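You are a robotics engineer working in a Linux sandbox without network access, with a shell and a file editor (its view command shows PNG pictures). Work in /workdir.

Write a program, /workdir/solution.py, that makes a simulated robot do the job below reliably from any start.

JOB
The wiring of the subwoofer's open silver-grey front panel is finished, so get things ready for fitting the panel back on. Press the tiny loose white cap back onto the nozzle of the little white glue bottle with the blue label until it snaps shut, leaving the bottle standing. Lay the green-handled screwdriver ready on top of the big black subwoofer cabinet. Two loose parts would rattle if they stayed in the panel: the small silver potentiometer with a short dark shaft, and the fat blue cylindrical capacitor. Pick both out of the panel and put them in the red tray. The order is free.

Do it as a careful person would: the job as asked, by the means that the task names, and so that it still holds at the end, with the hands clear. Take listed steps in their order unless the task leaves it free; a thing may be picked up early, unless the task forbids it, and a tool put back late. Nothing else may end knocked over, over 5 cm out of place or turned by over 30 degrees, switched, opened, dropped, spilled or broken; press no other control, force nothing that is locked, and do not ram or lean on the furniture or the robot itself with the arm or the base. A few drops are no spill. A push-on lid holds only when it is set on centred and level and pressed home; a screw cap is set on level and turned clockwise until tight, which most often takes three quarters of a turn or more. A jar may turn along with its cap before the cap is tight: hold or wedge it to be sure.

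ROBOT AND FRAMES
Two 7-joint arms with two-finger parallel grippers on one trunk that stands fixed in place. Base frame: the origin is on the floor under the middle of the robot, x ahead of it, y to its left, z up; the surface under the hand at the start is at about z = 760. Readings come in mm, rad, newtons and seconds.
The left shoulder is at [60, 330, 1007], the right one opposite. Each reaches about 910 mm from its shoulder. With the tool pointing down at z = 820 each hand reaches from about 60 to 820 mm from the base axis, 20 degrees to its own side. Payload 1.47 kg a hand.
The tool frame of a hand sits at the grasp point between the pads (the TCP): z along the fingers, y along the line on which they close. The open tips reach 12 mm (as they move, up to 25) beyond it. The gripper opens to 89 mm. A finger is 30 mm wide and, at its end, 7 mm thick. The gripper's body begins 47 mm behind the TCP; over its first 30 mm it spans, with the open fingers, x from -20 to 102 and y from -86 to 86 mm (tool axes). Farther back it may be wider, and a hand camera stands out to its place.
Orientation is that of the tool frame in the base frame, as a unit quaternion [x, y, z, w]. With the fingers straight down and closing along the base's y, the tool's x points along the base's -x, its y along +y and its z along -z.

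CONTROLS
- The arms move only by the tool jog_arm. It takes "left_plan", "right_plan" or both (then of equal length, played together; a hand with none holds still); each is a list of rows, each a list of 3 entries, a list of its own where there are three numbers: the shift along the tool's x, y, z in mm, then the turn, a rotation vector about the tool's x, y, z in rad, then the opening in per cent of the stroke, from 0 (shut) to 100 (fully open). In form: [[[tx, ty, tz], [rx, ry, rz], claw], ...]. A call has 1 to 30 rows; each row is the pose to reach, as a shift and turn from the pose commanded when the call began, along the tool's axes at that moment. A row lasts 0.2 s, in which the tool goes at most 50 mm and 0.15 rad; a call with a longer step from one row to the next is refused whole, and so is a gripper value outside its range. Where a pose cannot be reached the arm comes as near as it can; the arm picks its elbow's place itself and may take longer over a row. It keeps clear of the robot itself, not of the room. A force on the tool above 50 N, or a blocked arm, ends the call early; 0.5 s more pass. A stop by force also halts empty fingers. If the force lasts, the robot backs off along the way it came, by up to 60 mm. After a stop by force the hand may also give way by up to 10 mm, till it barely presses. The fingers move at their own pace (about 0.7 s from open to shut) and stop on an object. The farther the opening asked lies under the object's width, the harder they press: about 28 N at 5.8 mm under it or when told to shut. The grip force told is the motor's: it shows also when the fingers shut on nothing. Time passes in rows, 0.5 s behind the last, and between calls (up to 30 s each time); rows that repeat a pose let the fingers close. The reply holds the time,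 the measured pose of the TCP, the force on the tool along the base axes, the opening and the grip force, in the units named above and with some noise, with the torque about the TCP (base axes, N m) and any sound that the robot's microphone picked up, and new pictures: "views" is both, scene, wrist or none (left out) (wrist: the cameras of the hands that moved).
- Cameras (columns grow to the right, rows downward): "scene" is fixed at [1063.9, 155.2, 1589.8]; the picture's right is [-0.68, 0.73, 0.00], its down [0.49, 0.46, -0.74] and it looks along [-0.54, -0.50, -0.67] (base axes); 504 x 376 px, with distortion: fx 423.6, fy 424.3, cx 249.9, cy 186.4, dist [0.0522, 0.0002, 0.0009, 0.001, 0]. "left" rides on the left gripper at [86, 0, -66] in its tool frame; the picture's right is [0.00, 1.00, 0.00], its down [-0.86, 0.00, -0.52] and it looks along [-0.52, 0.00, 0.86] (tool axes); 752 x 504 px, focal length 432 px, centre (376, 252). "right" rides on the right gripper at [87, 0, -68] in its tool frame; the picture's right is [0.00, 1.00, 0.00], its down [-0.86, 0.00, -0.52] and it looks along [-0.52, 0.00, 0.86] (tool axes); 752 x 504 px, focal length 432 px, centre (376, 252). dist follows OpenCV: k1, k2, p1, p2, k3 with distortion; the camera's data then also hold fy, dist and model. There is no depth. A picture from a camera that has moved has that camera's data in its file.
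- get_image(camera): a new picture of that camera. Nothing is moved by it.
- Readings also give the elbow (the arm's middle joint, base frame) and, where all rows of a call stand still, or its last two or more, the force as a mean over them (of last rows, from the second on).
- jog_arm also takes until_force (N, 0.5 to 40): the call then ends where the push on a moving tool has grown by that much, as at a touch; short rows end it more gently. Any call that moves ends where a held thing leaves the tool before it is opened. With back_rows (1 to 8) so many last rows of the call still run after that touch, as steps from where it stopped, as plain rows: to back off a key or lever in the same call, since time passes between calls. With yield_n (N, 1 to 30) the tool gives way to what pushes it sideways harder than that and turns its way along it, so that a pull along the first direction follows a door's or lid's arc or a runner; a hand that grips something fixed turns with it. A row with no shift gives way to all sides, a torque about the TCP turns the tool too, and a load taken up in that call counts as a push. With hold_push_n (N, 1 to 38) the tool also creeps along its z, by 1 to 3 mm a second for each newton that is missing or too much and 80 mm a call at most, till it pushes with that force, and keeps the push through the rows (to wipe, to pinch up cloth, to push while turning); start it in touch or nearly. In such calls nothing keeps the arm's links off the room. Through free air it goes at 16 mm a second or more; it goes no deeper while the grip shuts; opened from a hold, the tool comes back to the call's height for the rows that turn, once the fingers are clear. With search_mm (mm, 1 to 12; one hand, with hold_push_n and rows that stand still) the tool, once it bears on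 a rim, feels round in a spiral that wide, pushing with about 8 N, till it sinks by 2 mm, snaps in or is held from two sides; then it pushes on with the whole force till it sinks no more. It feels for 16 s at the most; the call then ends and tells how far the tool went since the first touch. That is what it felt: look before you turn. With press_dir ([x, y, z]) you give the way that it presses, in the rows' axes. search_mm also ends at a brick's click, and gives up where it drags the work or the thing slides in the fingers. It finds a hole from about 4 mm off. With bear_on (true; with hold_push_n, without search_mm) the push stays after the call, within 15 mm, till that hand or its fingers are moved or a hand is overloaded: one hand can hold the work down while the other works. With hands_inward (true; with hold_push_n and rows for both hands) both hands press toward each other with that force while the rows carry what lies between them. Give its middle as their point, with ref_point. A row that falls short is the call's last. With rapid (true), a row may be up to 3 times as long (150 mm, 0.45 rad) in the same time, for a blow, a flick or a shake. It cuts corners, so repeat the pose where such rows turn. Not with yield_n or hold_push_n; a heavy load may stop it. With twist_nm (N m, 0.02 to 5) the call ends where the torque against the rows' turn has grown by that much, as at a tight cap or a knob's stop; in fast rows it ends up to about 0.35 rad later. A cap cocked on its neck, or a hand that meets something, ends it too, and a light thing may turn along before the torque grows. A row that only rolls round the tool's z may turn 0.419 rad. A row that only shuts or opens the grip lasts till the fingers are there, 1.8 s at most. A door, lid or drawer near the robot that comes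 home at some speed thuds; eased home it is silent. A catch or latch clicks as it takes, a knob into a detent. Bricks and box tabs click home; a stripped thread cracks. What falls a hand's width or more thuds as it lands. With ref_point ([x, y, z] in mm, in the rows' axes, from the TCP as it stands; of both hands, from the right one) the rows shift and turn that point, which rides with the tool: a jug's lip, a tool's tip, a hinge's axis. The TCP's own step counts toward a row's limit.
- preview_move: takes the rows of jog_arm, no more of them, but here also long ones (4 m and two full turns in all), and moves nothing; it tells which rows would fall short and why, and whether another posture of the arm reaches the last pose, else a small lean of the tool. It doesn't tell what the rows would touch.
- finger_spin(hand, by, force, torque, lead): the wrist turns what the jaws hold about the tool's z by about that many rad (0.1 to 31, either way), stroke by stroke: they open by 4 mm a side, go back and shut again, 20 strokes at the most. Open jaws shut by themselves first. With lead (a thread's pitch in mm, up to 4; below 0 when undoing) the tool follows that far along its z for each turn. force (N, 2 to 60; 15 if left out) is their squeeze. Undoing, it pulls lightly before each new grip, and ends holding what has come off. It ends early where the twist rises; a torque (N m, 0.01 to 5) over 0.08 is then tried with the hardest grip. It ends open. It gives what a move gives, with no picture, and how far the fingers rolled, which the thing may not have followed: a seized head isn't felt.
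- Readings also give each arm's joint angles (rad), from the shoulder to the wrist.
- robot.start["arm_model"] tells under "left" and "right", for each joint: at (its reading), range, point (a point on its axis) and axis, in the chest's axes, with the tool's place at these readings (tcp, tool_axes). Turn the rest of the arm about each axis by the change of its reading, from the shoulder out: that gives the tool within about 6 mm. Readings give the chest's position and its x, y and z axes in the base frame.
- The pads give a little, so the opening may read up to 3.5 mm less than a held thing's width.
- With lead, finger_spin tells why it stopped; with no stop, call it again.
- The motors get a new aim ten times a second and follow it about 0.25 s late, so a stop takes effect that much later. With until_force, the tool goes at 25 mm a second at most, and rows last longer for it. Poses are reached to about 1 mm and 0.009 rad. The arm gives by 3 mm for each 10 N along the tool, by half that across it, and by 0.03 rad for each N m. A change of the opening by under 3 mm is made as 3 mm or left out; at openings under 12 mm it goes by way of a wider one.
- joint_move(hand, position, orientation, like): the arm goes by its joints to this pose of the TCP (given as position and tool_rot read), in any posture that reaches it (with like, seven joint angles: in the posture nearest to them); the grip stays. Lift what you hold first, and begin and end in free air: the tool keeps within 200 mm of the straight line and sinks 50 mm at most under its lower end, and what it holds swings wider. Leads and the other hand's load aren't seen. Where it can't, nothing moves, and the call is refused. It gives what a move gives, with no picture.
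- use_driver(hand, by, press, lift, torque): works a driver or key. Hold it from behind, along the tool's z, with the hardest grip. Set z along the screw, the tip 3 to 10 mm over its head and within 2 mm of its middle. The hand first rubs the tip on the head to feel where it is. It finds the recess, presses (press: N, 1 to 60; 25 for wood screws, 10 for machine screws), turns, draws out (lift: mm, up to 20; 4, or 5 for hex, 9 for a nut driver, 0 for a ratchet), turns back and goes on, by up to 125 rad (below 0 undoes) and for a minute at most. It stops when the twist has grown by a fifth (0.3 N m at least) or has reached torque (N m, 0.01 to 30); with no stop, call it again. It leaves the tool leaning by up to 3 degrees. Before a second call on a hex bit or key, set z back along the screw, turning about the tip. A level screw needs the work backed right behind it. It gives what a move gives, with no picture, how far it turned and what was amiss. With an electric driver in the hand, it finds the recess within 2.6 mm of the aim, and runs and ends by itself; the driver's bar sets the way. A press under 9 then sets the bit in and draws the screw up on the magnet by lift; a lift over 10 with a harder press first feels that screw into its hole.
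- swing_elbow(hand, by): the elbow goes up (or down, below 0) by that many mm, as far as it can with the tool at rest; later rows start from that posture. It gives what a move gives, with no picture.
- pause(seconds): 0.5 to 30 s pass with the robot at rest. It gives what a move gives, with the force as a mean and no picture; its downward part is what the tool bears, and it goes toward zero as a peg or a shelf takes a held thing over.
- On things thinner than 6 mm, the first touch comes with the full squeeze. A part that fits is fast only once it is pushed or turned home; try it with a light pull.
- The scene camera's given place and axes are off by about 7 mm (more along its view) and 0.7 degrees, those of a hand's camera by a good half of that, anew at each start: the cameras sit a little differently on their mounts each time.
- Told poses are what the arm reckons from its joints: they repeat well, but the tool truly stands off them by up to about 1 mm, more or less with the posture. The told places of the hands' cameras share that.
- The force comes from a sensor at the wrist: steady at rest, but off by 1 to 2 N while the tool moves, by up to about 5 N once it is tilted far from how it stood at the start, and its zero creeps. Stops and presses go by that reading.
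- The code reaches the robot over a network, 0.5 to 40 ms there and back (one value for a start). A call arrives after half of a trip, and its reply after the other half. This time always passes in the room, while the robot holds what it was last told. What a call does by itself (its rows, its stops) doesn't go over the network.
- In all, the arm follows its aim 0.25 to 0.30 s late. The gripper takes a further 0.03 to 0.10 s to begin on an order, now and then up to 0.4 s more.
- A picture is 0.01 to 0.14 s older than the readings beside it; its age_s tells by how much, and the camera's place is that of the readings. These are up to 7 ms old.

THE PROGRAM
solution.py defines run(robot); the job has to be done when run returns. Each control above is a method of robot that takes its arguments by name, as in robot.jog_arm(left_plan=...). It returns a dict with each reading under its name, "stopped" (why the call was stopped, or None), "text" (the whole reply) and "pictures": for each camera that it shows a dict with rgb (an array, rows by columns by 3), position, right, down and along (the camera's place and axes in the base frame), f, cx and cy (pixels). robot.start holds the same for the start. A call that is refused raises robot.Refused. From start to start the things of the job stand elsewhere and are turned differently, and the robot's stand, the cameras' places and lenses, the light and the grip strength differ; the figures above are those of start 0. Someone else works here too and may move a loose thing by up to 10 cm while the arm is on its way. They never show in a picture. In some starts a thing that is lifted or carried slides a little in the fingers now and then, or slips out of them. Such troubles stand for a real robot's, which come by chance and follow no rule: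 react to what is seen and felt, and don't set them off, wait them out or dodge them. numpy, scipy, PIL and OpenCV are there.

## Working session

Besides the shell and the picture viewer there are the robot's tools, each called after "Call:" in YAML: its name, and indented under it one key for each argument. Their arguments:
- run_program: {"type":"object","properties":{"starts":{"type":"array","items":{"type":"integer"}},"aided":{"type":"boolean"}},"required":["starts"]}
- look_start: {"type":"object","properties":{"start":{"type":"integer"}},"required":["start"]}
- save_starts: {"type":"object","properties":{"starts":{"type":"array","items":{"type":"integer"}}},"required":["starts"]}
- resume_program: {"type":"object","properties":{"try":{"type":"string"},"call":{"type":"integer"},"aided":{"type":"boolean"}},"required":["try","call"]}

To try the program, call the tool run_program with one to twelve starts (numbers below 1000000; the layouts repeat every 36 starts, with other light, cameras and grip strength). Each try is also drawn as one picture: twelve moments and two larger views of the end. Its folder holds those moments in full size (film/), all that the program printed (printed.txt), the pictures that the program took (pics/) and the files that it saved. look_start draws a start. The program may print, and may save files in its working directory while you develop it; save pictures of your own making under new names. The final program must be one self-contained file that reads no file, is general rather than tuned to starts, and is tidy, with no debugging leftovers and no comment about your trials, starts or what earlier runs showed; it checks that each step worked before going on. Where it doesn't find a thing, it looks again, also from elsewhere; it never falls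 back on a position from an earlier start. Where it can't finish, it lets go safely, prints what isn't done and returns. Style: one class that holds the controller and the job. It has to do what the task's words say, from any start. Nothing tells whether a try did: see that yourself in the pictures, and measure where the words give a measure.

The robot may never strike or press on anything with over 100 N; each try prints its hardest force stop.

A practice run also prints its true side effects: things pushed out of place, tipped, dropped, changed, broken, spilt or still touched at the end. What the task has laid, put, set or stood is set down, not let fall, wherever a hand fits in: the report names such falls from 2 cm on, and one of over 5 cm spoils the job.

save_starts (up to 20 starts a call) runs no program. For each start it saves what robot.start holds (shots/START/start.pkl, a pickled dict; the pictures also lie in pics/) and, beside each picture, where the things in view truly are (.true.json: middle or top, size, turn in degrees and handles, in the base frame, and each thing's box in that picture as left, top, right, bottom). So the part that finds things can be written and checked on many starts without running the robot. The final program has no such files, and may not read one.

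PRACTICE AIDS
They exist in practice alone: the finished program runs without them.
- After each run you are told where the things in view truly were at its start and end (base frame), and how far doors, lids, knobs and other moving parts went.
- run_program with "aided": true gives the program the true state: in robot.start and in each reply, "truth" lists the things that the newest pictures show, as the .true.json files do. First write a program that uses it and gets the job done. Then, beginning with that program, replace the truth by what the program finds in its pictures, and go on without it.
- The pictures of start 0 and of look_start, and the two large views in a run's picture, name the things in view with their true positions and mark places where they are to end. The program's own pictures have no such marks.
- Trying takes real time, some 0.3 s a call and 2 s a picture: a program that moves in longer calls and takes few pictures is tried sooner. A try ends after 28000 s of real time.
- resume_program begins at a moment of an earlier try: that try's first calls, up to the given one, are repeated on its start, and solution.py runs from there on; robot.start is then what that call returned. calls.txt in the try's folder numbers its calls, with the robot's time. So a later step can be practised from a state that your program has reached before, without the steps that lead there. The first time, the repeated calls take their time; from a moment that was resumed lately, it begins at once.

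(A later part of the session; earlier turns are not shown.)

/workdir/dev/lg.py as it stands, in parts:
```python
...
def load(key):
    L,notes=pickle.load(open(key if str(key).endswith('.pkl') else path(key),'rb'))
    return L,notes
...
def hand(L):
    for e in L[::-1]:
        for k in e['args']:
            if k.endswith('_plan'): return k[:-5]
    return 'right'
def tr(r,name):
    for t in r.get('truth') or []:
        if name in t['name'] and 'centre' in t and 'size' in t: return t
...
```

Call:
run_program:
  starts: [0,1,2,3,4,5,6,7,9]
  aided: true

```text
start 0: the program ran to its end; ended at 140 s after 62 calls; force stops 0; side effects: none; picture: runs/015_start0/film.png
truly, at the start (base frame, mm): instant glue bottle middle [559.0, -505.0, 811.0], turned 118.0 degrees; green screwdriver middle [500.0, -495.0, 774.0], turned -90.0 degrees; subwoofer cabinet middle [823.0, -276.0, 880.0], turned -78.0 degrees; loose potentiometer middle [556.0, -276.0, 783.0], turned -90.0 degrees; red scrap tray top [520.0, 20.0, 763.0], turned -90.0 degrees; blue capacitor middle [544.0, -357.0, 784.0], turned 0.0 degrees; glue cap middle [460.0, -470.0, 766.0], turned -90.0 degrees; red test probe middle [443.0, -531.0, 766.0], turned 90.0 degrees; black test probe middle [458.0, -536.0, 766.0], turned 90.0 degrees; red solder spool middle [542.0, -78.0, 800.0], turned 110.0 degrees; lilac signal wire middle [577.0, -366.0, 796.0]; lilac signal wire middle [582.0, -367.0, 796.0]; lilac signal wire middle [586.0, -368.0, 797.0]; red scrap tray middle [520.0, 20.0, 772.0], turned -90.0 degrees; lilac wire middle [597.0, -334.0, 792.0]
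truly, at the end (base frame, mm): instant glue bottle middle [559.0, -505.0, 811.0], turned 118.0 degrees; green screwdriver middle [500.0, -495.0, 774.0], turned -90.0 degrees; subwoofer cabinet middle [823.0, -276.0, 880.0], turned -78.0 degrees; loose potentiometer middle [556.0, -276.0, 783.0], turned -90.0 degrees; red scrap tray top [520.0, 20.0, 763.0], turned -90.0 degrees; blue capacitor middle [544.0, -357.0, 784.0], turned 0.0 degrees; glue cap middle [559.0, -505.0, 858.0], turned 169.0 degrees; lilac signal wire middle [577.0, -366.0, 796.0]; lilac signal wire middle [582.0, -367.0, 796.0]; black test probe middle [458.0, -536.0, 766.0], turned 90.0 degrees; lilac signal wire middle [586.0, -368.0, 797.0]; red test probe middle [443.0, -531.0, 766.0], turned 90.0 degrees; lilac wire middle [597.0, -334.0, 792.0]; spare player module middle [654.0, -483.0, 769.0], turned -55.0 degrees; silver front panel middle [561.0, -317.0, 785.0], turned -105.0 degrees; red test lead middle [527.0, -616.0, 755.0]
truly, parts that move: long-nose pliers handle turns from 0 (shut) to 22 (open) degrees: 0 at the start, 0 to 0 on the way, 0 at the end; black pincers handle turns from -4 (shut) to 22 (open) degrees: 0 at the start, 0 to 0 on the way, 0 at the end
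MODE loose
done True

start 1: the program ran to its end; ended at 109 s after 51 calls; force stops 0; side effects: none; picture: runs/015_start1/film.png
truly, at the start (base frame, mm): instant glue bottle middle [793.0, 65.0, 811.0], turned 138.0 degrees; green screwdriver middle [739.0, 39.0, 774.0], turned -45.0 degrees; subwoofer cabinet middle [812.0, 422.0, 880.0], turned -32.0 degrees; loose potentiometer middle [624.0, 234.0, 783.0], turned -45.0 degrees; red scrap tray top [389.0, 417.0, 763.0], turned -45.0 degrees; blue capacitor middle [672.0, 168.0, 784.0], turned 45.0 degrees; red solder spool middle [474.0, 364.0, 800.0], turned 155.0 degrees
truly, at the end (base frame, mm): instant glue bottle middle [793.0, 64.0, 811.0], turned 138.0 degrees; green screwdriver middle [739.0, 39.0, 774.0], turned -45.0 degrees; subwoofer cabinet middle [812.0, 422.0, 880.0], turned -32.0 degrees; loose potentiometer middle [624.0, 234.0, 783.0], turned -45.0 degrees; red scrap tray top [389.0, 417.0, 763.0], turned -45.0 degrees; blue capacitor middle [672.0, 168.0, 784.0], turned 45.0 degrees; glue cap middle [793.0, 64.0, 858.0], turned 25.0 degrees; lilac signal wire middle [702.0, 185.0, 796.0]; lilac signal wire middle [706.0, 187.0, 796.0]; black test probe middle [738.0, -19.0, 766.0], turned 135.0 degrees; red test probe middle [724.0, -27.0, 766.0], turned 135.0 degrees; lilac wire end middle [663.0, 181.0, 773.0], turned -121.0 degrees; lilac wire middle [693.0, 222.0, 792.0]; spare player module middle [839.0, 157.0, 769.0], turned -10.0 degrees; silver front panel middle [656.0, 208.0, 785.0], turned -60.0 degrees; red test lead middle [843.0, -27.0, 755.0]
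MODE slid
done True

start 2: the program ran to its end; ended at 115 s after 54 calls; force stops 0; side effects: none; picture: runs/015_start2/film.png
truly, at the start (base frame, mm): instant glue bottle middle [585.0, -499.0, 811.0], turned -92.0 degrees; green screwdriver middle [500.0, -495.0, 774.0], turned -90.0 degrees; subwoofer cabinet middle [823.0, -276.0, 880.0], turned -78.0 degrees; loose potentiometer middle [556.0, -276.0, 783.0], turned -90.0 degrees; red scrap tray top [520.0, 20.0, 763.0], turned -90.0 degrees; blue capacitor middle [544.0, -357.0, 784.0], turned 0.0 degrees
truly, at the end (base frame, mm): instant glue bottle middle [585.0, -499.0, 811.0], turned -92.0 degrees; green screwdriver middle [500.0, -495.0, 774.0], turned -90.0 degrees; subwoofer cabinet middle [823.0, -276.0, 880.0], turned -78.0 degrees; loose potentiometer middle [556.0, -276.0, 783.0], turned -90.0 degrees; red scrap tray top [520.0, 20.0, 763.0], turned -90.0 degrees; blue capacitor middle [544.0, -357.0, 784.0], turned 0.0 degrees; glue cap middle [585.0, -499.0, 858.0], turned -152.0 degrees; lilac signal wire middle [577.0, -366.0, 796.0]; lilac signal wire middle [582.0, -367.0, 796.0]; lilac signal wire middle [586.0, -368.0, 797.0]; black test probe middle [458.0, -536.0, 766.0], turned 88.0 degrees; spare player module middle [654.0, -483.0, 769.0], turned -55.0 degrees; red test probe middle [443.0, -531.0, 767.0], turned 90.0 degrees; lilac wire middle [597.0, -334.0, 792.0]; lilac wire end middle [547.0, -341.0, 773.0], turned -166.0 degrees; silver front panel middle [561.0, -317.0, 785.0], turned -105.0 degrees
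MODE slid
done True

start 3: the program ran to its end; ended at 117 s after 57 calls; force stops 0; side effects: none; picture: runs/015_start3/film.png
truly, at the start (base frame, mm): instant glue bottle middle [777.0, 74.0, 811.0], turned -155.0 degrees; green screwdriver middle [739.0, 39.0, 774.0], turned -45.0 degrees; subwoofer cabinet middle [812.0, 422.0, 880.0], turned -33.0 degrees; loose potentiometer middle [624.0, 233.0, 783.0], turned -45.0 degrees; red scrap tray top [389.0, 417.0, 763.0], turned -45.0 degrees; blue capacitor middle [672.0, 168.0, 784.0], turned 45.0 degrees
truly, at the end (base frame, mm): instant glue bottle middle [777.0, 74.0, 811.0], turned -155.0 degrees; green screwdriver middle [739.0, 39.0, 774.0], turned -45.0 degrees; subwoofer cabinet middle [812.0, 422.0, 880.0], turned -33.0 degrees; loose potentiometer middle [624.0, 233.0, 783.0], turned -45.0 degrees; red scrap tray top [389.0, 417.0, 763.0], turned -45.0 degrees; blue capacitor middle [672.0, 168.0, 784.0], turned 45.0 degrees; glue cap middle [777.0, 74.0, 858.0], turned -5.0 degrees; lilac signal wire middle [703.0, 185.0, 796.0]; lilac signal wire middle [706.0, 187.0, 796.0]; lilac signal wire middle [710.0, 189.0, 797.0]; black test probe middle [738.0, -20.0, 766.0], turned 135.0 degrees; red test probe middle [724.0, -27.0, 766.0], turned 135.0 degrees; lilac wire middle [693.0, 222.0, 792.0]; silver front panel middle [656.0, 208.0, 785.0], turned -60.0 degrees; spare player module middle [839.0, 156.0, 769.0], turned -10.0 degrees; red test lead middle [843.0, -28.0, 755.0]
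MODE loose
done True

start 4: the program ran to its end; ended at 124 s after 63 calls; force stops 0; side effects: none; picture: runs/015_start4/film.png
truly, at the start (base frame, mm): instant glue bottle middle [660.0, -511.0, 811.0], turned 104.0 degrees; green screwdriver middle [600.0, -495.0, 774.0], turned -90.0 degrees; subwoofer cabinet middle [923.0, -276.0, 880.0], turned -78.0 degrees; loose potentiometer middle [656.0, -276.0, 783.0], turned -90.0 degrees; red scrap tray top [620.0, 20.0, 763.0], turned -90.0 degrees; blue capacitor middle [644.0, -357.0, 784.0], turned 0.0 degrees
truly, at the end (base frame, mm): instant glue bottle middle [661.0, -512.0, 811.0], turned 103.0 degrees; green screwdriver middle [600.0, -495.0, 774.0], turned -90.0 degrees; subwoofer cabinet middle [923.0, -276.0, 880.0], turned -78.0 degrees; loose potentiometer middle [656.0, -276.0, 783.0], turned -90.0 degrees; red scrap tray top [620.0, 20.0, 763.0], turned -90.0 degrees; blue capacitor middle [644.0, -357.0, 784.0], turned 0.0 degrees; glue cap middle [661.0, -512.0, 858.0], turned -122.0 degrees; black test probe middle [558.0, -536.0, 766.0], turned 88.0 degrees; red test probe middle [543.0, -531.0, 766.0], turned 90.0 degrees; red test lead middle [627.0, -616.0, 755.0]; black test lead middle [621.0, -621.0, 753.0]; lilac signal wire middle [677.0, -366.0, 796.0]; lilac signal wire middle [682.0, -367.0, 796.0]; lilac signal wire middle [686.0, -369.0, 797.0]; spare player module middle [754.0, -483.0, 769.0], turned -55.0 degrees; cross-head screwdriver middle [690.0, -635.0, 776.0], turned -148.0 degrees
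MODE slid
done True

start 5: the program ran to its end; ended at 124 s after 55 calls; force stops 0; side effects: none; picture: runs/015_start5/film.png
truly, at the start (base frame, mm): instant glue bottle middle [427.0, -474.0, 811.0], turned 54.0 degrees; green screwdriver middle [350.0, -495.0, 774.0], turned -90.0 degrees; subwoofer cabinet middle [673.0, -276.0, 880.0], turned -78.0 degrees; loose potentiometer middle [406.0, -276.0, 783.0], turned -90.0 degrees; red scrap tray top [370.0, 20.0, 763.0], turned -90.0 degrees; blue capacitor middle [394.0, -357.0, 784.0], turned 0.0 degrees; red solder spool middle [392.0, -78.0, 800.0], turned 110.0 degrees; lilac signal wire middle [427.0, -366.0, 796.0]; ribbon cable wire middle [511.0, -275.0, 833.0]; ribbon cable wire middle [507.0, -269.0, 831.0]; lilac signal wire middle [432.0, -367.0, 796.0]; ribbon cable wire middle [510.0, -273.0, 832.0]; ribbon cable wire middle [509.0, -271.0, 831.0]; lilac signal wire middle [436.0, -368.0, 797.0]
truly, at the end (base frame, mm): instant glue bottle middle [428.0, -474.0, 811.0], turned 54.0 degrees; green screwdriver middle [350.0, -495.0, 774.0], turned -90.0 degrees; subwoofer cabinet middle [673.0, -276.0, 880.0], turned -78.0 degrees; loose potentiometer middle [406.0, -276.0, 783.0], turned -90.0 degrees; red scrap tray top [370.0, 20.0, 763.0], turned -90.0 degrees; blue capacitor middle [394.0, -357.0, 784.0], turned 0.0 degrees; glue cap middle [428.0, -474.0, 858.0], turned -142.0 degrees; black test probe middle [308.0, -536.0, 766.0], turned 87.0 degrees; red test probe middle [293.0, -531.0, 766.0], turned 90.0 degrees; spare player module middle [504.0, -483.0, 769.0], turned -55.0 degrees; red test lead middle [377.0, -616.0, 755.0]; cross-head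 screwdriver middle [440.0, -635.0, 776.0], turned -148.0 degrees; black test lead middle [371.0, -622.0, 753.0]; pink rubber band middle [505.0, -568.0, 761.0], turned -142.0 degrees; lilac signal wire middle [436.0, -368.0, 797.0]; lilac signal wire middle [432.0, -367.0, 796.0]
MODE slid
done True

start 6: the program ran to its end; ended at 113 s after 54 calls; force stops 0; side effects: none; picture: runs/015_start6/film.png
truly, at the start (base frame, mm): instant glue bottle middle [797.0, 87.0, 811.0], turned 130.0 degrees; green screwdriver middle [739.0, 39.0, 774.0], turned -45.0 degrees; subwoofer cabinet middle [812.0, 422.0, 880.0], turned -32.0 degrees; loose potentiometer middle [624.0, 234.0, 783.0], turned -45.0 degrees; red scrap tray top [389.0, 417.0, 763.0], turned -45.0 degrees; blue capacitor middle [672.0, 168.0, 784.0], turned 45.0 degrees
truly, at the end (base frame, mm): instant glue bottle middle [797.0, 87.0, 811.0], turned 130.0 degrees; green screwdriver middle [739.0, 39.0, 774.0], turned -45.0 degrees; subwoofer cabinet middle [812.0, 422.0, 880.0], turned -32.0 degrees; loose potentiometer middle [624.0, 234.0, 783.0], turned -45.0 degrees; red scrap tray top [389.0, 417.0, 763.0], turned -45.0 degrees; blue capacitor middle [672.0, 168.0, 784.0], turned 45.0 degrees; glue cap middle [797.0, 87.0, 858.0], turned 12.0 degrees; lilac signal wire middle [702.0, 185.0, 796.0]; lilac signal wire middle [706.0, 187.0, 796.0]; lilac signal wire middle [710.0, 190.0, 797.0]; lilac wire middle [693.0, 222.0, 792.0]; lilac wire end middle [663.0, 181.0, 773.0], turned -121.0 degrees; black test probe middle [738.0, -19.0, 766.0], turned 135.0 degrees; spare player module middle [839.0, 157.0, 769.0], turned -10.0 degrees; red test probe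 middle [724.0, -27.0, 766.0], turned 135.0 degrees; silver front panel middle [656.0, 208.0, 785.0], turned -60.0 degrees
MODE slid
done True

start 7: the program ran to its end; ended at 321 s after 148 calls; force stops 0; side effects: none; picture: runs/015_start7/film.png
truly, at the start (base frame, mm): instant glue bottle middle [750.0, 100.0, 811.0], turned 99.0 degrees; green screwdriver middle [704.0, 74.0, 774.0], turned -45.0 degrees; subwoofer cabinet middle [777.0, 457.0, 880.0], turned -33.0 degrees; loose potentiometer middle [588.0, 269.0, 783.0], turned -45.0 degrees; red scrap tray top [354.0, 453.0, 763.0], turned -45.0 degrees; blue capacitor middle [637.0, 203.0, 784.0], turned 45.0 degrees
truly, at the end (base frame, mm): instant glue bottle middle [751.0, 100.0, 811.0], turned 99.0 degrees; green screwdriver middle [697.0, 68.0, 772.0], turned -45.0 degrees; subwoofer cabinet middle [777.0, 457.0, 880.0], turned -33.0 degrees; loose potentiometer middle [588.0, 269.0, 783.0], turned -45.0 degrees; red scrap tray top [354.0, 453.0, 763.0], turned -45.0 degrees; red test probe middle [689.0, 8.0, 766.0], turned 135.0 degrees; black test probe middle [704.0, 17.0, 766.0], turned 133.0 degrees; black test lead middle [808.0, 1.0, 754.0]; red test lead middle [808.0, 8.0, 755.0]; glue cap middle [734.0, 110.0, 765.0], turned -14.0 degrees; pink pencil middle [868.0, 8.0, 764.0], turned -139.0 degrees; black pincers middle [904.0, -27.0, 764.0], turned 21.0 degrees; red prying stick middle [907.0, -65.0, 769.0], turned -120.0 degrees; black pincers handle middle [920.0, -22.0, 764.0], turned to 0.0 degrees (shut -4.0, open 22.0); cross-head screwdriver middle [866.0, 39.0, 776.0], turned -103.0 degrees; clear screw tray middle [808.0, -100.0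, 665.0], turned -42.0 degrees
truly, parts that move: wire stripper handle turns from -62 (shut) to 4 (open) degrees: 0 at the start, 0 to 0 on the way, 0 at the end; multimeter dial turns from -50 (shut) to 50 (open) degrees: -0 at the start, -0 to -0 on the way, -0 at the end; long-nose pliers handle turns from 0 (shut) to 22 (open) degrees: 0 at the start, 0 to 0 on the way, 0 at the end; black pincers handle turns from -4 (shut) to 22 (open) degrees: 0 at the start, 0 to 0 on the way, 0 at the end
MODE aside
cap: the cap did not stay on the nozzle
cap: the cap was not found
done False

start 9: the program ran to its end; ended at 322 s after 148 calls; force stops 0; side effects: none; picture: runs/015_start9/film.png
truly, at the start (base frame, mm): instant glue bottle middle [776.0, 77.0, 811.0], turned 23.0 degrees; green screwdriver middle [739.0, 39.0, 774.0], turned -45.0 degrees; subwoofer cabinet middle [812.0, 422.0, 880.0], turned -32.0 degrees; loose potentiometer middle [624.0, 234.0, 783.0], turned -45.0 degrees; red scrap tray top [389.0, 417.0, 763.0], turned -45.0 degrees; blue capacitor middle [672.0, 168.0, 784.0], turned 45.0 degrees
truly, at the end (base frame, mm): instant glue bottle middle [776.0, 77.0, 811.0], turned 23.0 degrees; green screwdriver middle [732.0, 32.0, 772.0], turned -46.0 degrees; subwoofer cabinet middle [812.0, 422.0, 880.0], turned -32.0 degrees; loose potentiometer middle [624.0, 234.0, 783.0], turned -45.0 degrees; blue capacitor middle [672.0, 168.0, 784.0], turned 45.0 degrees; red test lead middle [843.0, -27.0, 755.0]; black test lead middle [844.0, -34.0, 754.0]; pink pencil middle [903.0, -27.0, 764.0], turned -139.0 degrees; black test probe middle [738.0, -19.0, 766.0], turned 135.0 degrees; cross-head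 screwdriver middle [902.0, 4.0, 776.0], turned -103.0 degrees; black pincers middle [940.0, -62.0, 764.0], turned 21.0 degrees; red test probe middle [724.0, -27.0, 766.0], turned 135.0 degrees; pink rubber band middle [900.0, 97.0, 761.0], turned -97.0 degrees; black pincers handle middle [955.0, -57.0, 764.0], turned to 0.0 degrees (shut -4.0, open 22.0); wire stripper middle [991.0, 33.0, 766.0], turned -3.0 degrees; aluminium bracket middle [1002.0, -52.0, 780.0], turned -12.0 degrees
truly, parts that move: multimeter dial turns from -50 (shut) to 50 (open) degrees: -0 at the start, -0 to -0 on the way, -0 at the end; wire stripper handle turns from -62 (shut) to 4 (open) degrees: 0 at the start, 0 to 0 on the way, 0 at the end; long-nose pliers handle turns from 0 (shut) to 22 (open) degrees: 0 at the start, 0 to 0 on the way, 0 at the end; black pincers handle turns from -4 (shut) to 22 (open) degrees: 0 at the start, 0 to 0 on the way, 0 at the end
MODE aside
cap: the cap did not stay on the nozzle
cap: the cap was not found
done False
```

```bash
cd /workdir/dev; cat > capl.py <<'E'
from lg import *
for k in sys.argv[1:]:
    L,_=load(k); h=hand(L); print(k); b0=None
    for e in L:
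        if not {'slip_over_nozzle','press_home','press_with_fingertips'}&set(e['stack']): continue
        r=e['reply']; c,b=tr(r,'glue cap'),tr(r,'glue bottle')
        if b0 is None: b0=np.array(b['centre'])
        print(e['n'],[s for s in e['stack'] if s not in('follow','move')][-1][:9],'tcp',(np.array(r[h+'_position'])-b0).round(1),'F',np.round(r[h+'_wrist_force'],1),'w',r[h+'_width'],'cap',np.array(c['centre'])-b0,c['tilt'],'bot',np.array(b['centre'])-b0,b['tilt'],'S' if r['stopped'] else '',r.get('heard') or '')
E
python3 capl.py 15:7 15:9 15:1 15:0
```

```text
15:7
28 slip_over tcp [-2.5  4.9 94.9] F [-0.1 -0.4 -0.4] w 9.6 cap [-1.  4. 71.] 0 bot [0. 0. 0.] 0  
29 slip_over tcp [-2.3  4.7 89.6] F [ 0.1 -0.1 -0.3] w 9.6 cap [-1.  4. 66.] 0 bot [0. 0. 0.] 0  
30 slip_over tcp [-2.2  4.6 80.2] F [ 0.4 -0.5  0.3] w 9.6 cap [-1.  4. 57.] 0 bot [0. 0. 0.] 0 S 
31 slip_over tcp [-2.9  4.5 89.4] F [ 0.1 -0.3 -0.7] w 9.6 cap [-1.  4. 66.] 0 bot [0. 0. 0.] 0  
32 slip_over tcp [ 0.   4.3 90. ] F [ 0.3 -0.5 -0.6] w 9.6 cap [ 2.  3. 66.] 0 bot [0. 0. 0.] 0  
33 slip_over tcp [-0.4  3.6 80.3] F [ 0.2 -0.3  0.4] w 9.6 cap [ 1.  3. 57.] 0 bot [0. 0. 0.] 0 S 
34 slip_over tcp [-0.2  4.2 89.3] F [ 0.8 -0.4 -0.6] w 9.6 cap [ 2.  4. 66.] 0 bot [0. 0. 0.] 0  
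35 slip_over tcp [-4.3  4.8 89.9] F [ 0.2 -0.3 -0.4] w 9.6 cap [-3.  4. 66.] 0 bot [0. 0. 0.] 0  
36 slip_over tcp [-3.9  5.5 80.1] F [ 0.1 -0.4  0. ] w 9.6 cap [-2.  5. 57.] 0 bot [0. 0. 0.] 0 S 
37 slip_over tcp [-4.2  5.3 89.6] F [ 0.2 -0.5 -0.4] w 9.6 cap [-2.  5. 66.] 0 bot [0. 0. 0.] 0  
38 slip_over tcp [-0.7  5.8 89.8] F [ 0.1 -0.3 -0.2] w 9.6 cap [ 1.  5. 66.] 1 bot [0. 0. 0.] 0  
39 slip_over tcp [-0.8  6.3 77.6] F [ 0.2 -0.3  0.3] w 9.6 cap [ 1.  6. 54.] 0 bot [0. 0. 0.] 0 S 
40 slip_over tcp [-1.   6.4 89.8] F [ 0.3 -0.5 -0.2] w 9.6 cap [ 1.  6. 66.] 0 bot [0. 0. 0.] 0  
41 slip_over tcp [-4.   3.1 89.5] F [ 0.  -0.3 -0.3] w 9.6 cap [-2.  2. 66.] 0 bot [0. 0. 0.] 0  
42 slip_over tcp [-3.4  3.7 80.4] F [ 0.2 -0.4  0.2] w 9.6 cap [-2.  3. 57.] 0 bot [0. 0. 0.] 0 S 
43 slip_over tcp [-3.5  3.3 89.6] F [ 0.1 -0.3 -0.5] w 9.6 cap [-2.  3. 66.] 0 bot [0. 0. 0.] 0  
44 slip_over tcp [-3.2  6.3 89.6] F [ 0.3  0.1 -0.3] w 9.6 cap [-2.  5. 66.] 0 bot [0. 0. 0.] 0  
45 slip_over tcp [-2.6  6.1 80.2] F [-0.1 -0.2  0.2] w 9.6 cap [-1.  5. 57.] 0 bot [0. 0. 0.] 0 S 
46 slip_over tcp [-2.7  6.6 90. ] F [ 0.1 -0.1 -0.4] w 9.6 cap [-1.  6. 66.] 0 bot [0. 0. 0.] 0  
47 slip_over tcp [-2.2  3.2 89. ] F [ 0.2 -0.4 -0.2] w 9.6 cap [ 0.  3. 65.] 0 bot [0. 0. 0.] 0  
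48 slip_over tcp [-1.7  2.7 80.2] F [ 0.1 -0.5  0.5] w 9.6 cap [ 0.  2. 56.] 0 bot [0. 0. 0.] 0 S 
49 slip_over tcp [-2.   2.2 89.3] F [ 0.2 -0.6 -0.6] w 9.6 cap [ 0.  2. 66.] 0 bot [0. 0. 0.] 0  
50 slip_over tcp [ 1.1  4.  89.8] F [ 0.1 -0.6 -0.2] w 9.6 cap [ 3.  3. 66.] 0 bot [0. 0. 0.] 0  
51 slip_over tcp [ 2.   3.9 80.3] F [ 0.2 -0.2  0.2] w 9.6 cap [ 4.  3. 57.] 0 bot [0. 0. 0.] 0 S 
52 slip_over tcp [ 1.7  3.4 89.5] F [ 0.2 -0.4 -0.4] w 9.6 cap [ 3.  2. 66.] 0 bot [0. 0. 0.] 0  
53 slip_over tcp [-6.2  5.8 89.5] F [ 0.1 -0.3 -0.3] w 9.6 cap [-5.  5. 66.] 0 bot [0. 0. 0.] 0  
54 slip_over tcp [-6.3  5.8 67.6] F [ 0.2 -0.4 -0.2] w 9.6 cap [-5.  5. 44.] 0 bot [1. 0. 0.] 0  
55 slip_over tcp [-6.2  6.1 89.5] F [-0.2 -0.2 -0.2] w 9.6 cap [-4.  6. 66.] 0 bot [0. 0. 0.] 0  
56 slip_over tcp [ 0.8  7.3 89.1] F [ 0.1 -0.2 -0.2] w 9.6 cap [ 2.  7. 65.] 0 bot [0. 0. 0.] 0  
57 slip_over tcp [ 0.6  7.3 78.2] F [ 0.3 -0.5  0.3] w 9.6 cap [ 2.  7. 54.] 0 bot [1. 0. 0.] 0 S 
58 slip_over tcp [ 0.   7.8 89.7] F [ 0.2 -0.5 -0.4] w 9.6 cap [ 2.  7. 66.] 0 bot [0. 0. 0.] 0  
59 slip_over tcp [-4.5  1.7 88.7] F [ 0.4 -0.3  0. ] w 9.6 cap [-3.  1. 65.] 0 bot [0. 0. 0.] 0  
60 slip_over tcp [-4.9  2.4 80.4] F [ 0.2 -0.3  0.3] w 9.6 cap [-3.  1. 57.] 0 bot [0. 0. 0.] 0 S 
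61 slip_over tcp [-5.3  2.6 89.6] F [ 0.4 -0.1 -0.3] w 9.6 cap [-4.  2. 66.] 0 bot [0. 0. 0.] 0  
62 slip_over tcp [-3.   8.2 89.7] F [ 0.1 -0.2 -0.6] w 9.6 cap [-1.  7. 66.] 0 bot [0. 0. 0.] 0  
63 slip_over tcp [-2.5  9.  75.9] F [ 0.1 -0.4  0.1] w 9.6 cap [-1.  8. 52.] 0 bot [1. 0. 0.] 0 S 
64 nudge tcp [-3.1  7.9 74. ] F [ 0.1 -0.5 -0.2] w 9.6 cap [-1.  7. 50.] 1 bot [3. 0. 0.] 2  
65 nudge tcp [-3.   9.4 72.3] F [ 0.3 -0.3 -0.4] w 9.6 cap [-1.  8. 48.] 0 bot [4. 1. 0.] 4  
66 nudge tcp [-2.7  9.2 70.2] F [ 0.1 -0.4 -0.1] w 9.6 cap [-1.  9. 47.] 0 bot [4. 1. 0.] 4  
15:9
28 slip_over tcp [-2.5 -0.2 95.2] F [-0.3  0.  -0.4] w 9.5 cap [-5.  0. 72.] 0 bot [0. 0. 0.] 0  
29 slip_over tcp [-2.3  0.5 88.7] F [-0.4  0.1 -0.1] w 9.5 cap [-5.  1. 66.] 1 bot [0. 0. 0.] 0  
30 slip_over tcp [-2.3 -0.1 79.5] F [-0.3  0.2  0.5] w 9.5 cap [-5.  0. 57.] 1 bot [0. 0. 0.] 0 S 
31 slip_over tcp [-2.1  0.3 89.3] F [-0.4  0.1 -0.5] w 9.5 cap [-4.  0. 66.] 0 bot [0. 0. 0.] 0  
32 slip_over tcp [-0.8 -0.5 88.1] F [-0.3  0.1 -0.4] w 9.5 cap [-3.  0. 65.] 0 bot [0. 0. 0.] 0  
33 slip_over tcp [-0.1 -0.9 79.4] F [-0.2  0.1  0.9] w 9.5 cap [-3. -1. 57.] 1 bot [0. 0. 0.] 0 S 
34 slip_over tcp [-0.9 -0.8 89. ] F [-0.2 -0.3 -0.5] w 9.5 cap [-3.  0. 66.] 1 bot [0. 0. 0.] 0  
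35 slip_over tcp [-3.6  1.  88.7] F [-0.6  0.2 -0.3] w 9.5 cap [-6.  1. 66.] 0 bot [0. 0. 0.] 0  
36 slip_over tcp [-3.7  0.8 79.5] F [-0.2  0.   0.5] w 9.5 cap [-6.  1. 57.] 0 bot [0. 0. 0.] 0 S 
37 slip_over tcp [-4.9  0.2 88.7] F [-0.9 -0.1 -0.4] w 9.5 cap [-7.  0. 66.] 1 bot [0. 0. 0.] 0  
38 slip_over tcp [-0.2  1.9 89. ] F [-0.8  0.4 -0.7] w 9.5 cap [-3.  2. 66.] 1 bot [0. 0. 0.] 0  
39 slip_over tcp [ 0.3  1.5 79.5] F [-0.5  0.   0.6] w 9.5 cap [-2.  2. 56.] 1 bot [0. 0. 0.] 0 S 
40 slip_over tcp [-0.6  1.8 89. ] F [-0.3  0.4 -0.6] w 9.5 cap [-3.  2. 66.] 0 bot [0. 0. 0.] 0  
41 slip_over tcp [-3.5 -0.8 89.1] F [-0.2  0.  -0.3] w 9.5 cap [-6. -1. 66.] 1 bot [0. 0. 0.] 0  
42 slip_over tcp [-4.3 -1.6 66.8] F [-0.3  0.   0.1] w 9.5 cap [-7. -1. 44.] 0 bot [0. 0. 0.] 1  
43 slip_over tcp [-4.2 -1.6 89.6] F [-0.5  0.  -0.4] w 9.5 cap [-7. -1. 67.] 0 bot [0. 0. 0.] 0  
44 slip_over tcp [-3.2  2.1 88.2] F [-0.7 -0.4 -0.2] w 9.5 cap [-6.  2. 65.] 0 bot [0. 0. 0.] 0  
45 slip_over tcp [-2.7  2.1 79.5] F [-0.7 -0.1  0.6] w 9.5 cap [-5.  2. 56.] 1 bot [0. 0. 0.] 0 S 
46 slip_over tcp [-3.1  2.1 88.8] F [-0.4  0.  -0.4] w 9.5 cap [-5.  2. 66.] 1 bot [0. 0. 0.] 0  
47 slip_over tcp [-1.4 -1.7 89.3] F [-0.3  0.1  0. ] w 9.5 cap [-4. -1. 66.] 0 bot [0. 0. 0.] 0  
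48 slip_over tcp [-1.7 -1.5 79.6] F [ 0.  -0.3  0.2] w 9.5 cap [-4. -1. 57.] 0 bot [0. 0. 0.] 0 S 
49 slip_over tcp [-2.2 -1.5 88.5] F [-0.2  0.  -0.1] w 9.5 cap [-5. -1. 66.] 0 bot [0. 0. 0.] 0  
50 slip_over tcp [ 2.  -1.8 89.3] F [-0.7 -0.5  0. ] w 9.5 cap [ 0. -1. 66.] 1 bot [0. 0. 0.] 0  
51 slip_over tcp [ 1.7 -1.5 79.5] F [-0.4  0.2  0.5] w 9.5 cap [-1. -1. 57.] 1 bot [0. 0. 0.] 0 S 
52 slip_over tcp [ 1.4 -1.4 89. ] F [-0.7 -0.2 -0.3] w 9.5 cap [-1. -1. 66.] 1 bot [0. 0. 0.] 0  
53 slip_over tcp [-6.1  1.8 88.4] F [-0.2 -0.2 -0.6] w 9.5 cap [-8.  2. 66.] 0 bot [0. 0. 0.] 0  
54 slip_over tcp [-6.5  1.5 67.2] F [-0.7  0.2  0.1] w 9.5 cap [-9.  2. 45.] 0 bot [0. 0. 0.] 0  
55 slip_over tcp [-6.4  1.1 89.9] F [ 0.   0.1 -0.2] w 9.5 cap [-9.  1. 67.] 0 bot [0. 0. 0.] 0  
56 slip_over tcp [ 1.1  2.7 88.6] F [-0.5 -0.3  0.4] w 9.5 cap [-1.  3. 66.] 1 bot [0. 0. 0.] 0  
57 slip_over tcp [ 1.2  2.8 79.5] F [-0.5 -0.1  0.5] w 9.5 cap [-1.  3. 56.] 1 bot [0. 0. 0.] 0 S 
58 slip_over tcp [ 1.   3.3 88.6] F [ 0.  -0.5 -0.6] w 9.5 cap [-2.  3. 66.] 1 bot [0. 0. 0.] 0  
59 slip_over tcp [-5.1 -2.6 89.1] F [-0.2 -0.2 -0.4] w 9.5 cap [-8. -2. 66.] 0 bot [0. 0. 0.] 0  
60 slip_over tcp [-5.4 -2.4 74.7] F [-0.2  0.1  0.4] w 9.5 cap [-8. -2. 52.] 0 bot [0. 0. 0.] 0 S 
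61 nudge tcp [-5.3 -2.5 74.5] F [-0.9 -0.3  2.2] w 9.5 cap [-8. -2. 51.] 0 bot [0. 0. 0.] 0  
62 nudge tcp [-5.6 -2.2 74.3] F [-0.6  0.2  4.3] w 9.5 cap [-8. -2. 51.] 0 bot [0. 0. 0.] 0  
63 nudge tcp [-5.1 -2.5 74.3] F [-1.2  0.3  5.6] w 9.5 cap [-7. -3. 51.] 0 bot [0. 0. 0.] 0  
64 nudge tcp [-5.  -2.4 74.2] F [-1.7  0.   7.3] w 9.5 cap [-7. -2. 51.] 0 bot [0. 0. 0.] 0  
65 nudge tcp [-4.9 -3.4 74.1] F [-1.3  0.6  8.7] w 9.5 cap [-7. -3. 51.] 1 bot [0. 0. 0.] 1  
66 nudge tcp [-6.5 -2.2 63.3] F [-0.3  0.1 -0.1] w 9.5 cap [-9. -2. 40.] 0 bot [ 0. -2.  0.] 2  
15:1
28 slip_over tcp [-0.2  0.6 95.3] F [ 0.3  0.1 -0.1] w 9.7 cap [ 0.  0. 67.] 0 bot [0. 0. 0.] 0  
29 slip_over tcp [ 0.   0.6 89.5] F [0.4 0.1 0.1] w 9.7 cap [-1.  0. 61.] 0 bot [0. 0. 0.] 0  
30 slip_over tcp [ 0.4  0.4 76.8] F [0.1 0.2 0.6] w 9.7 cap [ 0.  0. 48.] 0 bot [0. 0. 0.] 0 S 
31 slip_over tcp [ 0.1 -0.2 89.3] F [ 0.5  0.1 -0.1] w 9.7 cap [ 0. -1. 61.] 0 bot [0. 0. 0.] 0  
32 slip_over tcp [ 2.1 -0.2 89.3] F [0.2 0.1 0. ] w 9.7 cap [ 2. -1. 61.] 0 bot [0. 0. 0.] 0  
33 slip_over tcp [ 2.3 -0.1 85.1] F [0.1 0.1 0.3] w 9.7 cap [ 2. -1. 57.] 1 bot [0. 0. 0.] 0 S 
34 slip_over tcp [ 2.1  0.  89.1] F [0.4 0.  0. ] w 9.7 cap [ 2.  0. 60.] 0 bot [0. 0. 0.] 0  
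35 slip_over tcp [-0.2  0.1 89.6] F [ 0.3  0.2 -0.1] w 9.7 cap [-1. -1. 61.] 0 bot [0. 0. 0.] 0  
36 slip_over tcp [ 0.2 -0.3 76.8] F [0.5 0.1 0.8] w 9.7 cap [ 0. -1. 48.] 0 bot [0. 0. 0.] 0 S 
37 nudge tcp [ 0.4 -0.1 76.7] F [0.2 0.3 3. ] w 9.7 cap [ 0. -1. 48.] 1 bot [0. 0. 0.] 0  
38 nudge tcp [ 0.1 -0.3 76.7] F [0.4 0.2 4.1] w 9.7 cap [ 0. -1. 48.] 0 bot [0. 0. 0.] 0  
39 nudge tcp [ 0.8 -0.3 76.8] F [-0.7  0.6  5.9] w 9.7 cap [ 1. -1. 48.] 0 bot [ 0. -1.  0.] 0  
40 nudge tcp [ 1.  -0.4 76.7] F [-0.7  0.8  7.6] w 9.7 cap [ 1. -1. 48.] 0 bot [ 0. -1.  0.] 0  
41 nudge tcp [ 0.2  0.2 75.6] F [-1.2  1.   9. ] w 9.7 cap [ 0. -1. 47.] 0 bot [ 0. -1.  0.] 0  snap
42 nudge tcp [ 0.2  0.3 75.6] F [0.1 0.7 6. ] w 9.7 cap [ 0. -1. 47.] 0 bot [ 0. -1.  0.] 0  
43 nudge tcp [ 0.2  0.2 75.6] F [0.9 0.3 4. ] w 9.7 cap [ 0. -1. 47.] 0 bot [ 0. -1.  0.] 0  
44 nudge tcp [ 0.   0.1 75.6] F [0.8 0.3 3.2] w 9.7 cap [ 0. -1. 47.] 0 bot [ 0. -1.  0.] 0  
45 nudge tcp [-0.5  0.3 75.7] F [0.8 0.2 2.7] w 9.7 cap [-1. -1. 47.] 0 bot [-1. -1.  0.] 0  
15:0
36 slip_over tcp [ 1.4 -1.4 95.4] F [-0.3 -0.2  0.1] w 9.6 cap [-1. -1. 72.] 0 bot [0. 0. 0.] 0  
37 slip_over tcp [ 2.4 -1.3 89. ] F [-0.4  0.1  0.1] w 9.6 cap [ 0.  0. 66.] 1 bot [0. 0. 0.] 0  
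38 slip_over tcp [ 1.5 -1.7 71.2] F [-0.3  0.2  0.8] w 9.6 cap [-1. -1. 48.] 0 bot [0. 0. 0.] 1 S 
45 travel tcp [ 5.  -0.3 99.9] F [-0.2  0.   0.2] w 0.0 cap [ 0.  0. 48.] 0 bot [0. 0. 0.] 0  
46 travel tcp [ 4.2 -1.8 93.6] F [-0.5 -0.1  0.4] w 0.0 cap [ 0.  0. 48.] 0 bot [0. 0. 0.] 0  
47 press_wit tcp [ 5.  -1.3 82.8] F [-0.2 -0.1  0.6] w 0.0 cap [ 0.  0. 48.] 0 bot [0. 0. 0.] 0 S 
48 nudge tcp [ 5.5 -1.3 82.6] F [-0.8  0.4  3.8] w 0.0 cap [ 1.  0. 48.] 0 bot [0. 0. 0.] 0  
49 nudge tcp [ 6.1 -1.1 82.5] F [-1.3  0.6  7.1] w 0.0 cap [ 1. -1. 48.] 1 bot [0. 0. 0.] 0  
50 nudge tcp [ 5.9 -1.6 82.3] F [-1.4  1.2 10.8] w 0.0 cap [ 1. -1. 48.] 1 bot [0. 0. 0.] 0  
51 nudge tcp [ 6.3 -1.1 82.1] F [-1.8  1.  14.1] w 0.0 cap [ 1. -1. 48.] 2 bot [1. 0. 0.] 0  
52 nudge tcp [ 6.1 -1.6 81.4] F [-2.2  1.2 16.3] w 0.0 cap [ 1. -1. 47.] 1 bot [1. 0. 0.] 0  snap
53 nudge tcp [ 5.1 -1.2 81.3] F [-0.7  0.5  9. ] w 0.0 cap [ 0.  0. 47.] 0 bot [0. 0. 0.] 0  
54 nudge tcp [ 4.6 -1.7 81.5] F [-0.3  0.5  4.2] w 0.0 cap [ 0. -1. 47.] 1 bot [ 0. -1.  0.] 0  
55 nudge tcp [ 4.9 -1.6 81.5] F [0.  0.2 2.9] w 0.0 cap [ 0. -1. 47.] 0 bot [ 0. -1.  0.] 0  
56 press_wit tcp [  3.9  -0.8 121.9] F [-0.3 -0.1  0. ] w 0.0 cap [ 0.  0. 47.] 0 bot [0. 0. 0.] 0  
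```

```bash
cd /workdir/dev; cat > t4.py <<'E'
from lg import *
o=[]
for run in (10,11,13,14):
  for f in sorted(glob.glob('/workdir/runs/%03d_*/log.pkl'%run)):
    L,_=load(f); h=hand(L); E=[e for e in L if 'slip_over_nozzle' in e['stack']]
    if E: o.append((round(E[2]['reply'][h+'_position'][2]-(E[0]['reply'][h+'_position'][2]-22+E[1]['reply'][h+'_position'][2]-16)/2,1),len(E)))
print(sorted(o))
E
python3 t4.py
```

```text
[(-3.2, 3), (-2.6, 3), (-2.5, 3), (-2.1, 3), (-2.1, 3), (-2.0, 3), (-2.0, 3), (-2.0, 3), (-2.0, 3), (-1.9, 3), (-1.9, 3), (-1.9, 3), (-1.9, 3), (-1.9, 3), (-1.8, 3), (-1.8, 3), (-1.8, 3), (-1.7, 3), (-1.7, 3), (-1.7, 3), (-1.6, 3), (-1.6, 3), (-1.6, 3), (-1.5, 3), (-1.5, 3), (-1.5, 3), (-1.5, 3), (-1.4, 3), (-1.4, 3), (-1.4, 3), (-1.4, 3), (-1.3, 3), (3.2, 6)]
```

```bash
cd /workdir/dev; cat > t4.py <<'E'
from lg import *
for run in (10,11,13,14):
  for f in sorted(glob.glob('/workdir/runs/%03d_*/log.pkl'%run)):
    L,_=load(f); h=hand(L); E=[e for e in L if 'slip_over_nozzle' in e['stack']]
    if len(E)>3:
        print(f)
        for e in L[E[0]['n']:E[-1]['n']+8]: r=e['reply']; print(e['n'],r[h+'_position'],r[h+'_wrist_force'],r.get('heard'),bool(r['stopped']))
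E
python3 t4.py
```

```text
/workdir/runs/014_start14/log.pkl
30 [780.5, 65.7, 906.9] [0.2, 0.2, -0.5] None False
31 [780.9, 66.6, 901.3] [0.1, 0.1, -0.4] None False
32 [781.0, 66.4, 888.3] [0.1, 0.3, 0.4] None True
33 [780.9, 66.3, 910.8] [0.1, 0.3, -0.5] None False
34 [745.1, 78.7, 933.2] [-0.2, 0.2, -0.4] None False
35 [745.6, 80.0, 933.3] [0.1, 0.2, -0.3] None False
36 [734.6, 100.9, 933.4] [0.1, 0.2, -0.1] None False
37 [723.6, 69.5, 933.5] [0.3, 0.4, -0.1] None False
38 [746.2, 78.5, 923.4] [0.2, 0.1, -0.1] None False
39 [745.9, 78.5, 924.4] [0.2, 0.4, -0.1] None False
40 [730.5, 112.8, 924.2] [0.2, 0.0, -0.2] None False
41 [713.3, 63.5, 923.4] [0.1, 0.3, -0.2] None False
42 [739.7, 79.9, 910.6] [-0.1, 0.2, -0.2] None False
43 [739.3, 80.0, 834.9] [-0.1, 0.2, -0.3] None False
44 [739.9, 79.5, 822.7] [0.1, 0.5, -0.3] None False
45 [739.2, 80.5, 789.2] [0.0, 0.2, -0.3] None False
46 [739.1, 80.5, 789.2] [0.0, 0.2, -0.3] None False
47 [739.5, 80.4, 828.8] [0.2, 0.4, -0.5] None False
48 [738.9, 80.7, 910.8] [0.1, 0.0, -0.3] None False
49 [730.0, 56.4, 912.5] [0.1, 0.4, -0.3] None False
50 [728.7, 56.5, 911.2] [-0.1, 0.5, -0.4] None False
51 [769.2, 63.0, 905.1] [-0.2, 0.4, -0.4] None False
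52 [769.4, 62.5, 900.1] [0.1, 0.4, -0.4] None False
53 [767.9, 63.3, 881.7] [-0.1, 0.3, 0.2] None True
54 [768.2, 63.2, 881.5] [-0.3, 0.4, 2.3] None False
55 [769.1, 63.0, 881.6] [-1.0, 0.5, 4.4] None False
56 [768.7, 62.8, 881.4] [-0.4, 0.6, 6.1] None False
57 [768.2, 62.8, 881.3] [-0.1, 0.2, 7.9] None False
58 [768.4, 62.9, 881.2] [-1.1, 0.4, 9.8] None False
59 [768.7, 62.7, 881.1] [-2.1, 0.9, 12.0] None False
60 [768.2, 62.6, 881.0] [-0.7, 0.9, 12.5] None False
```

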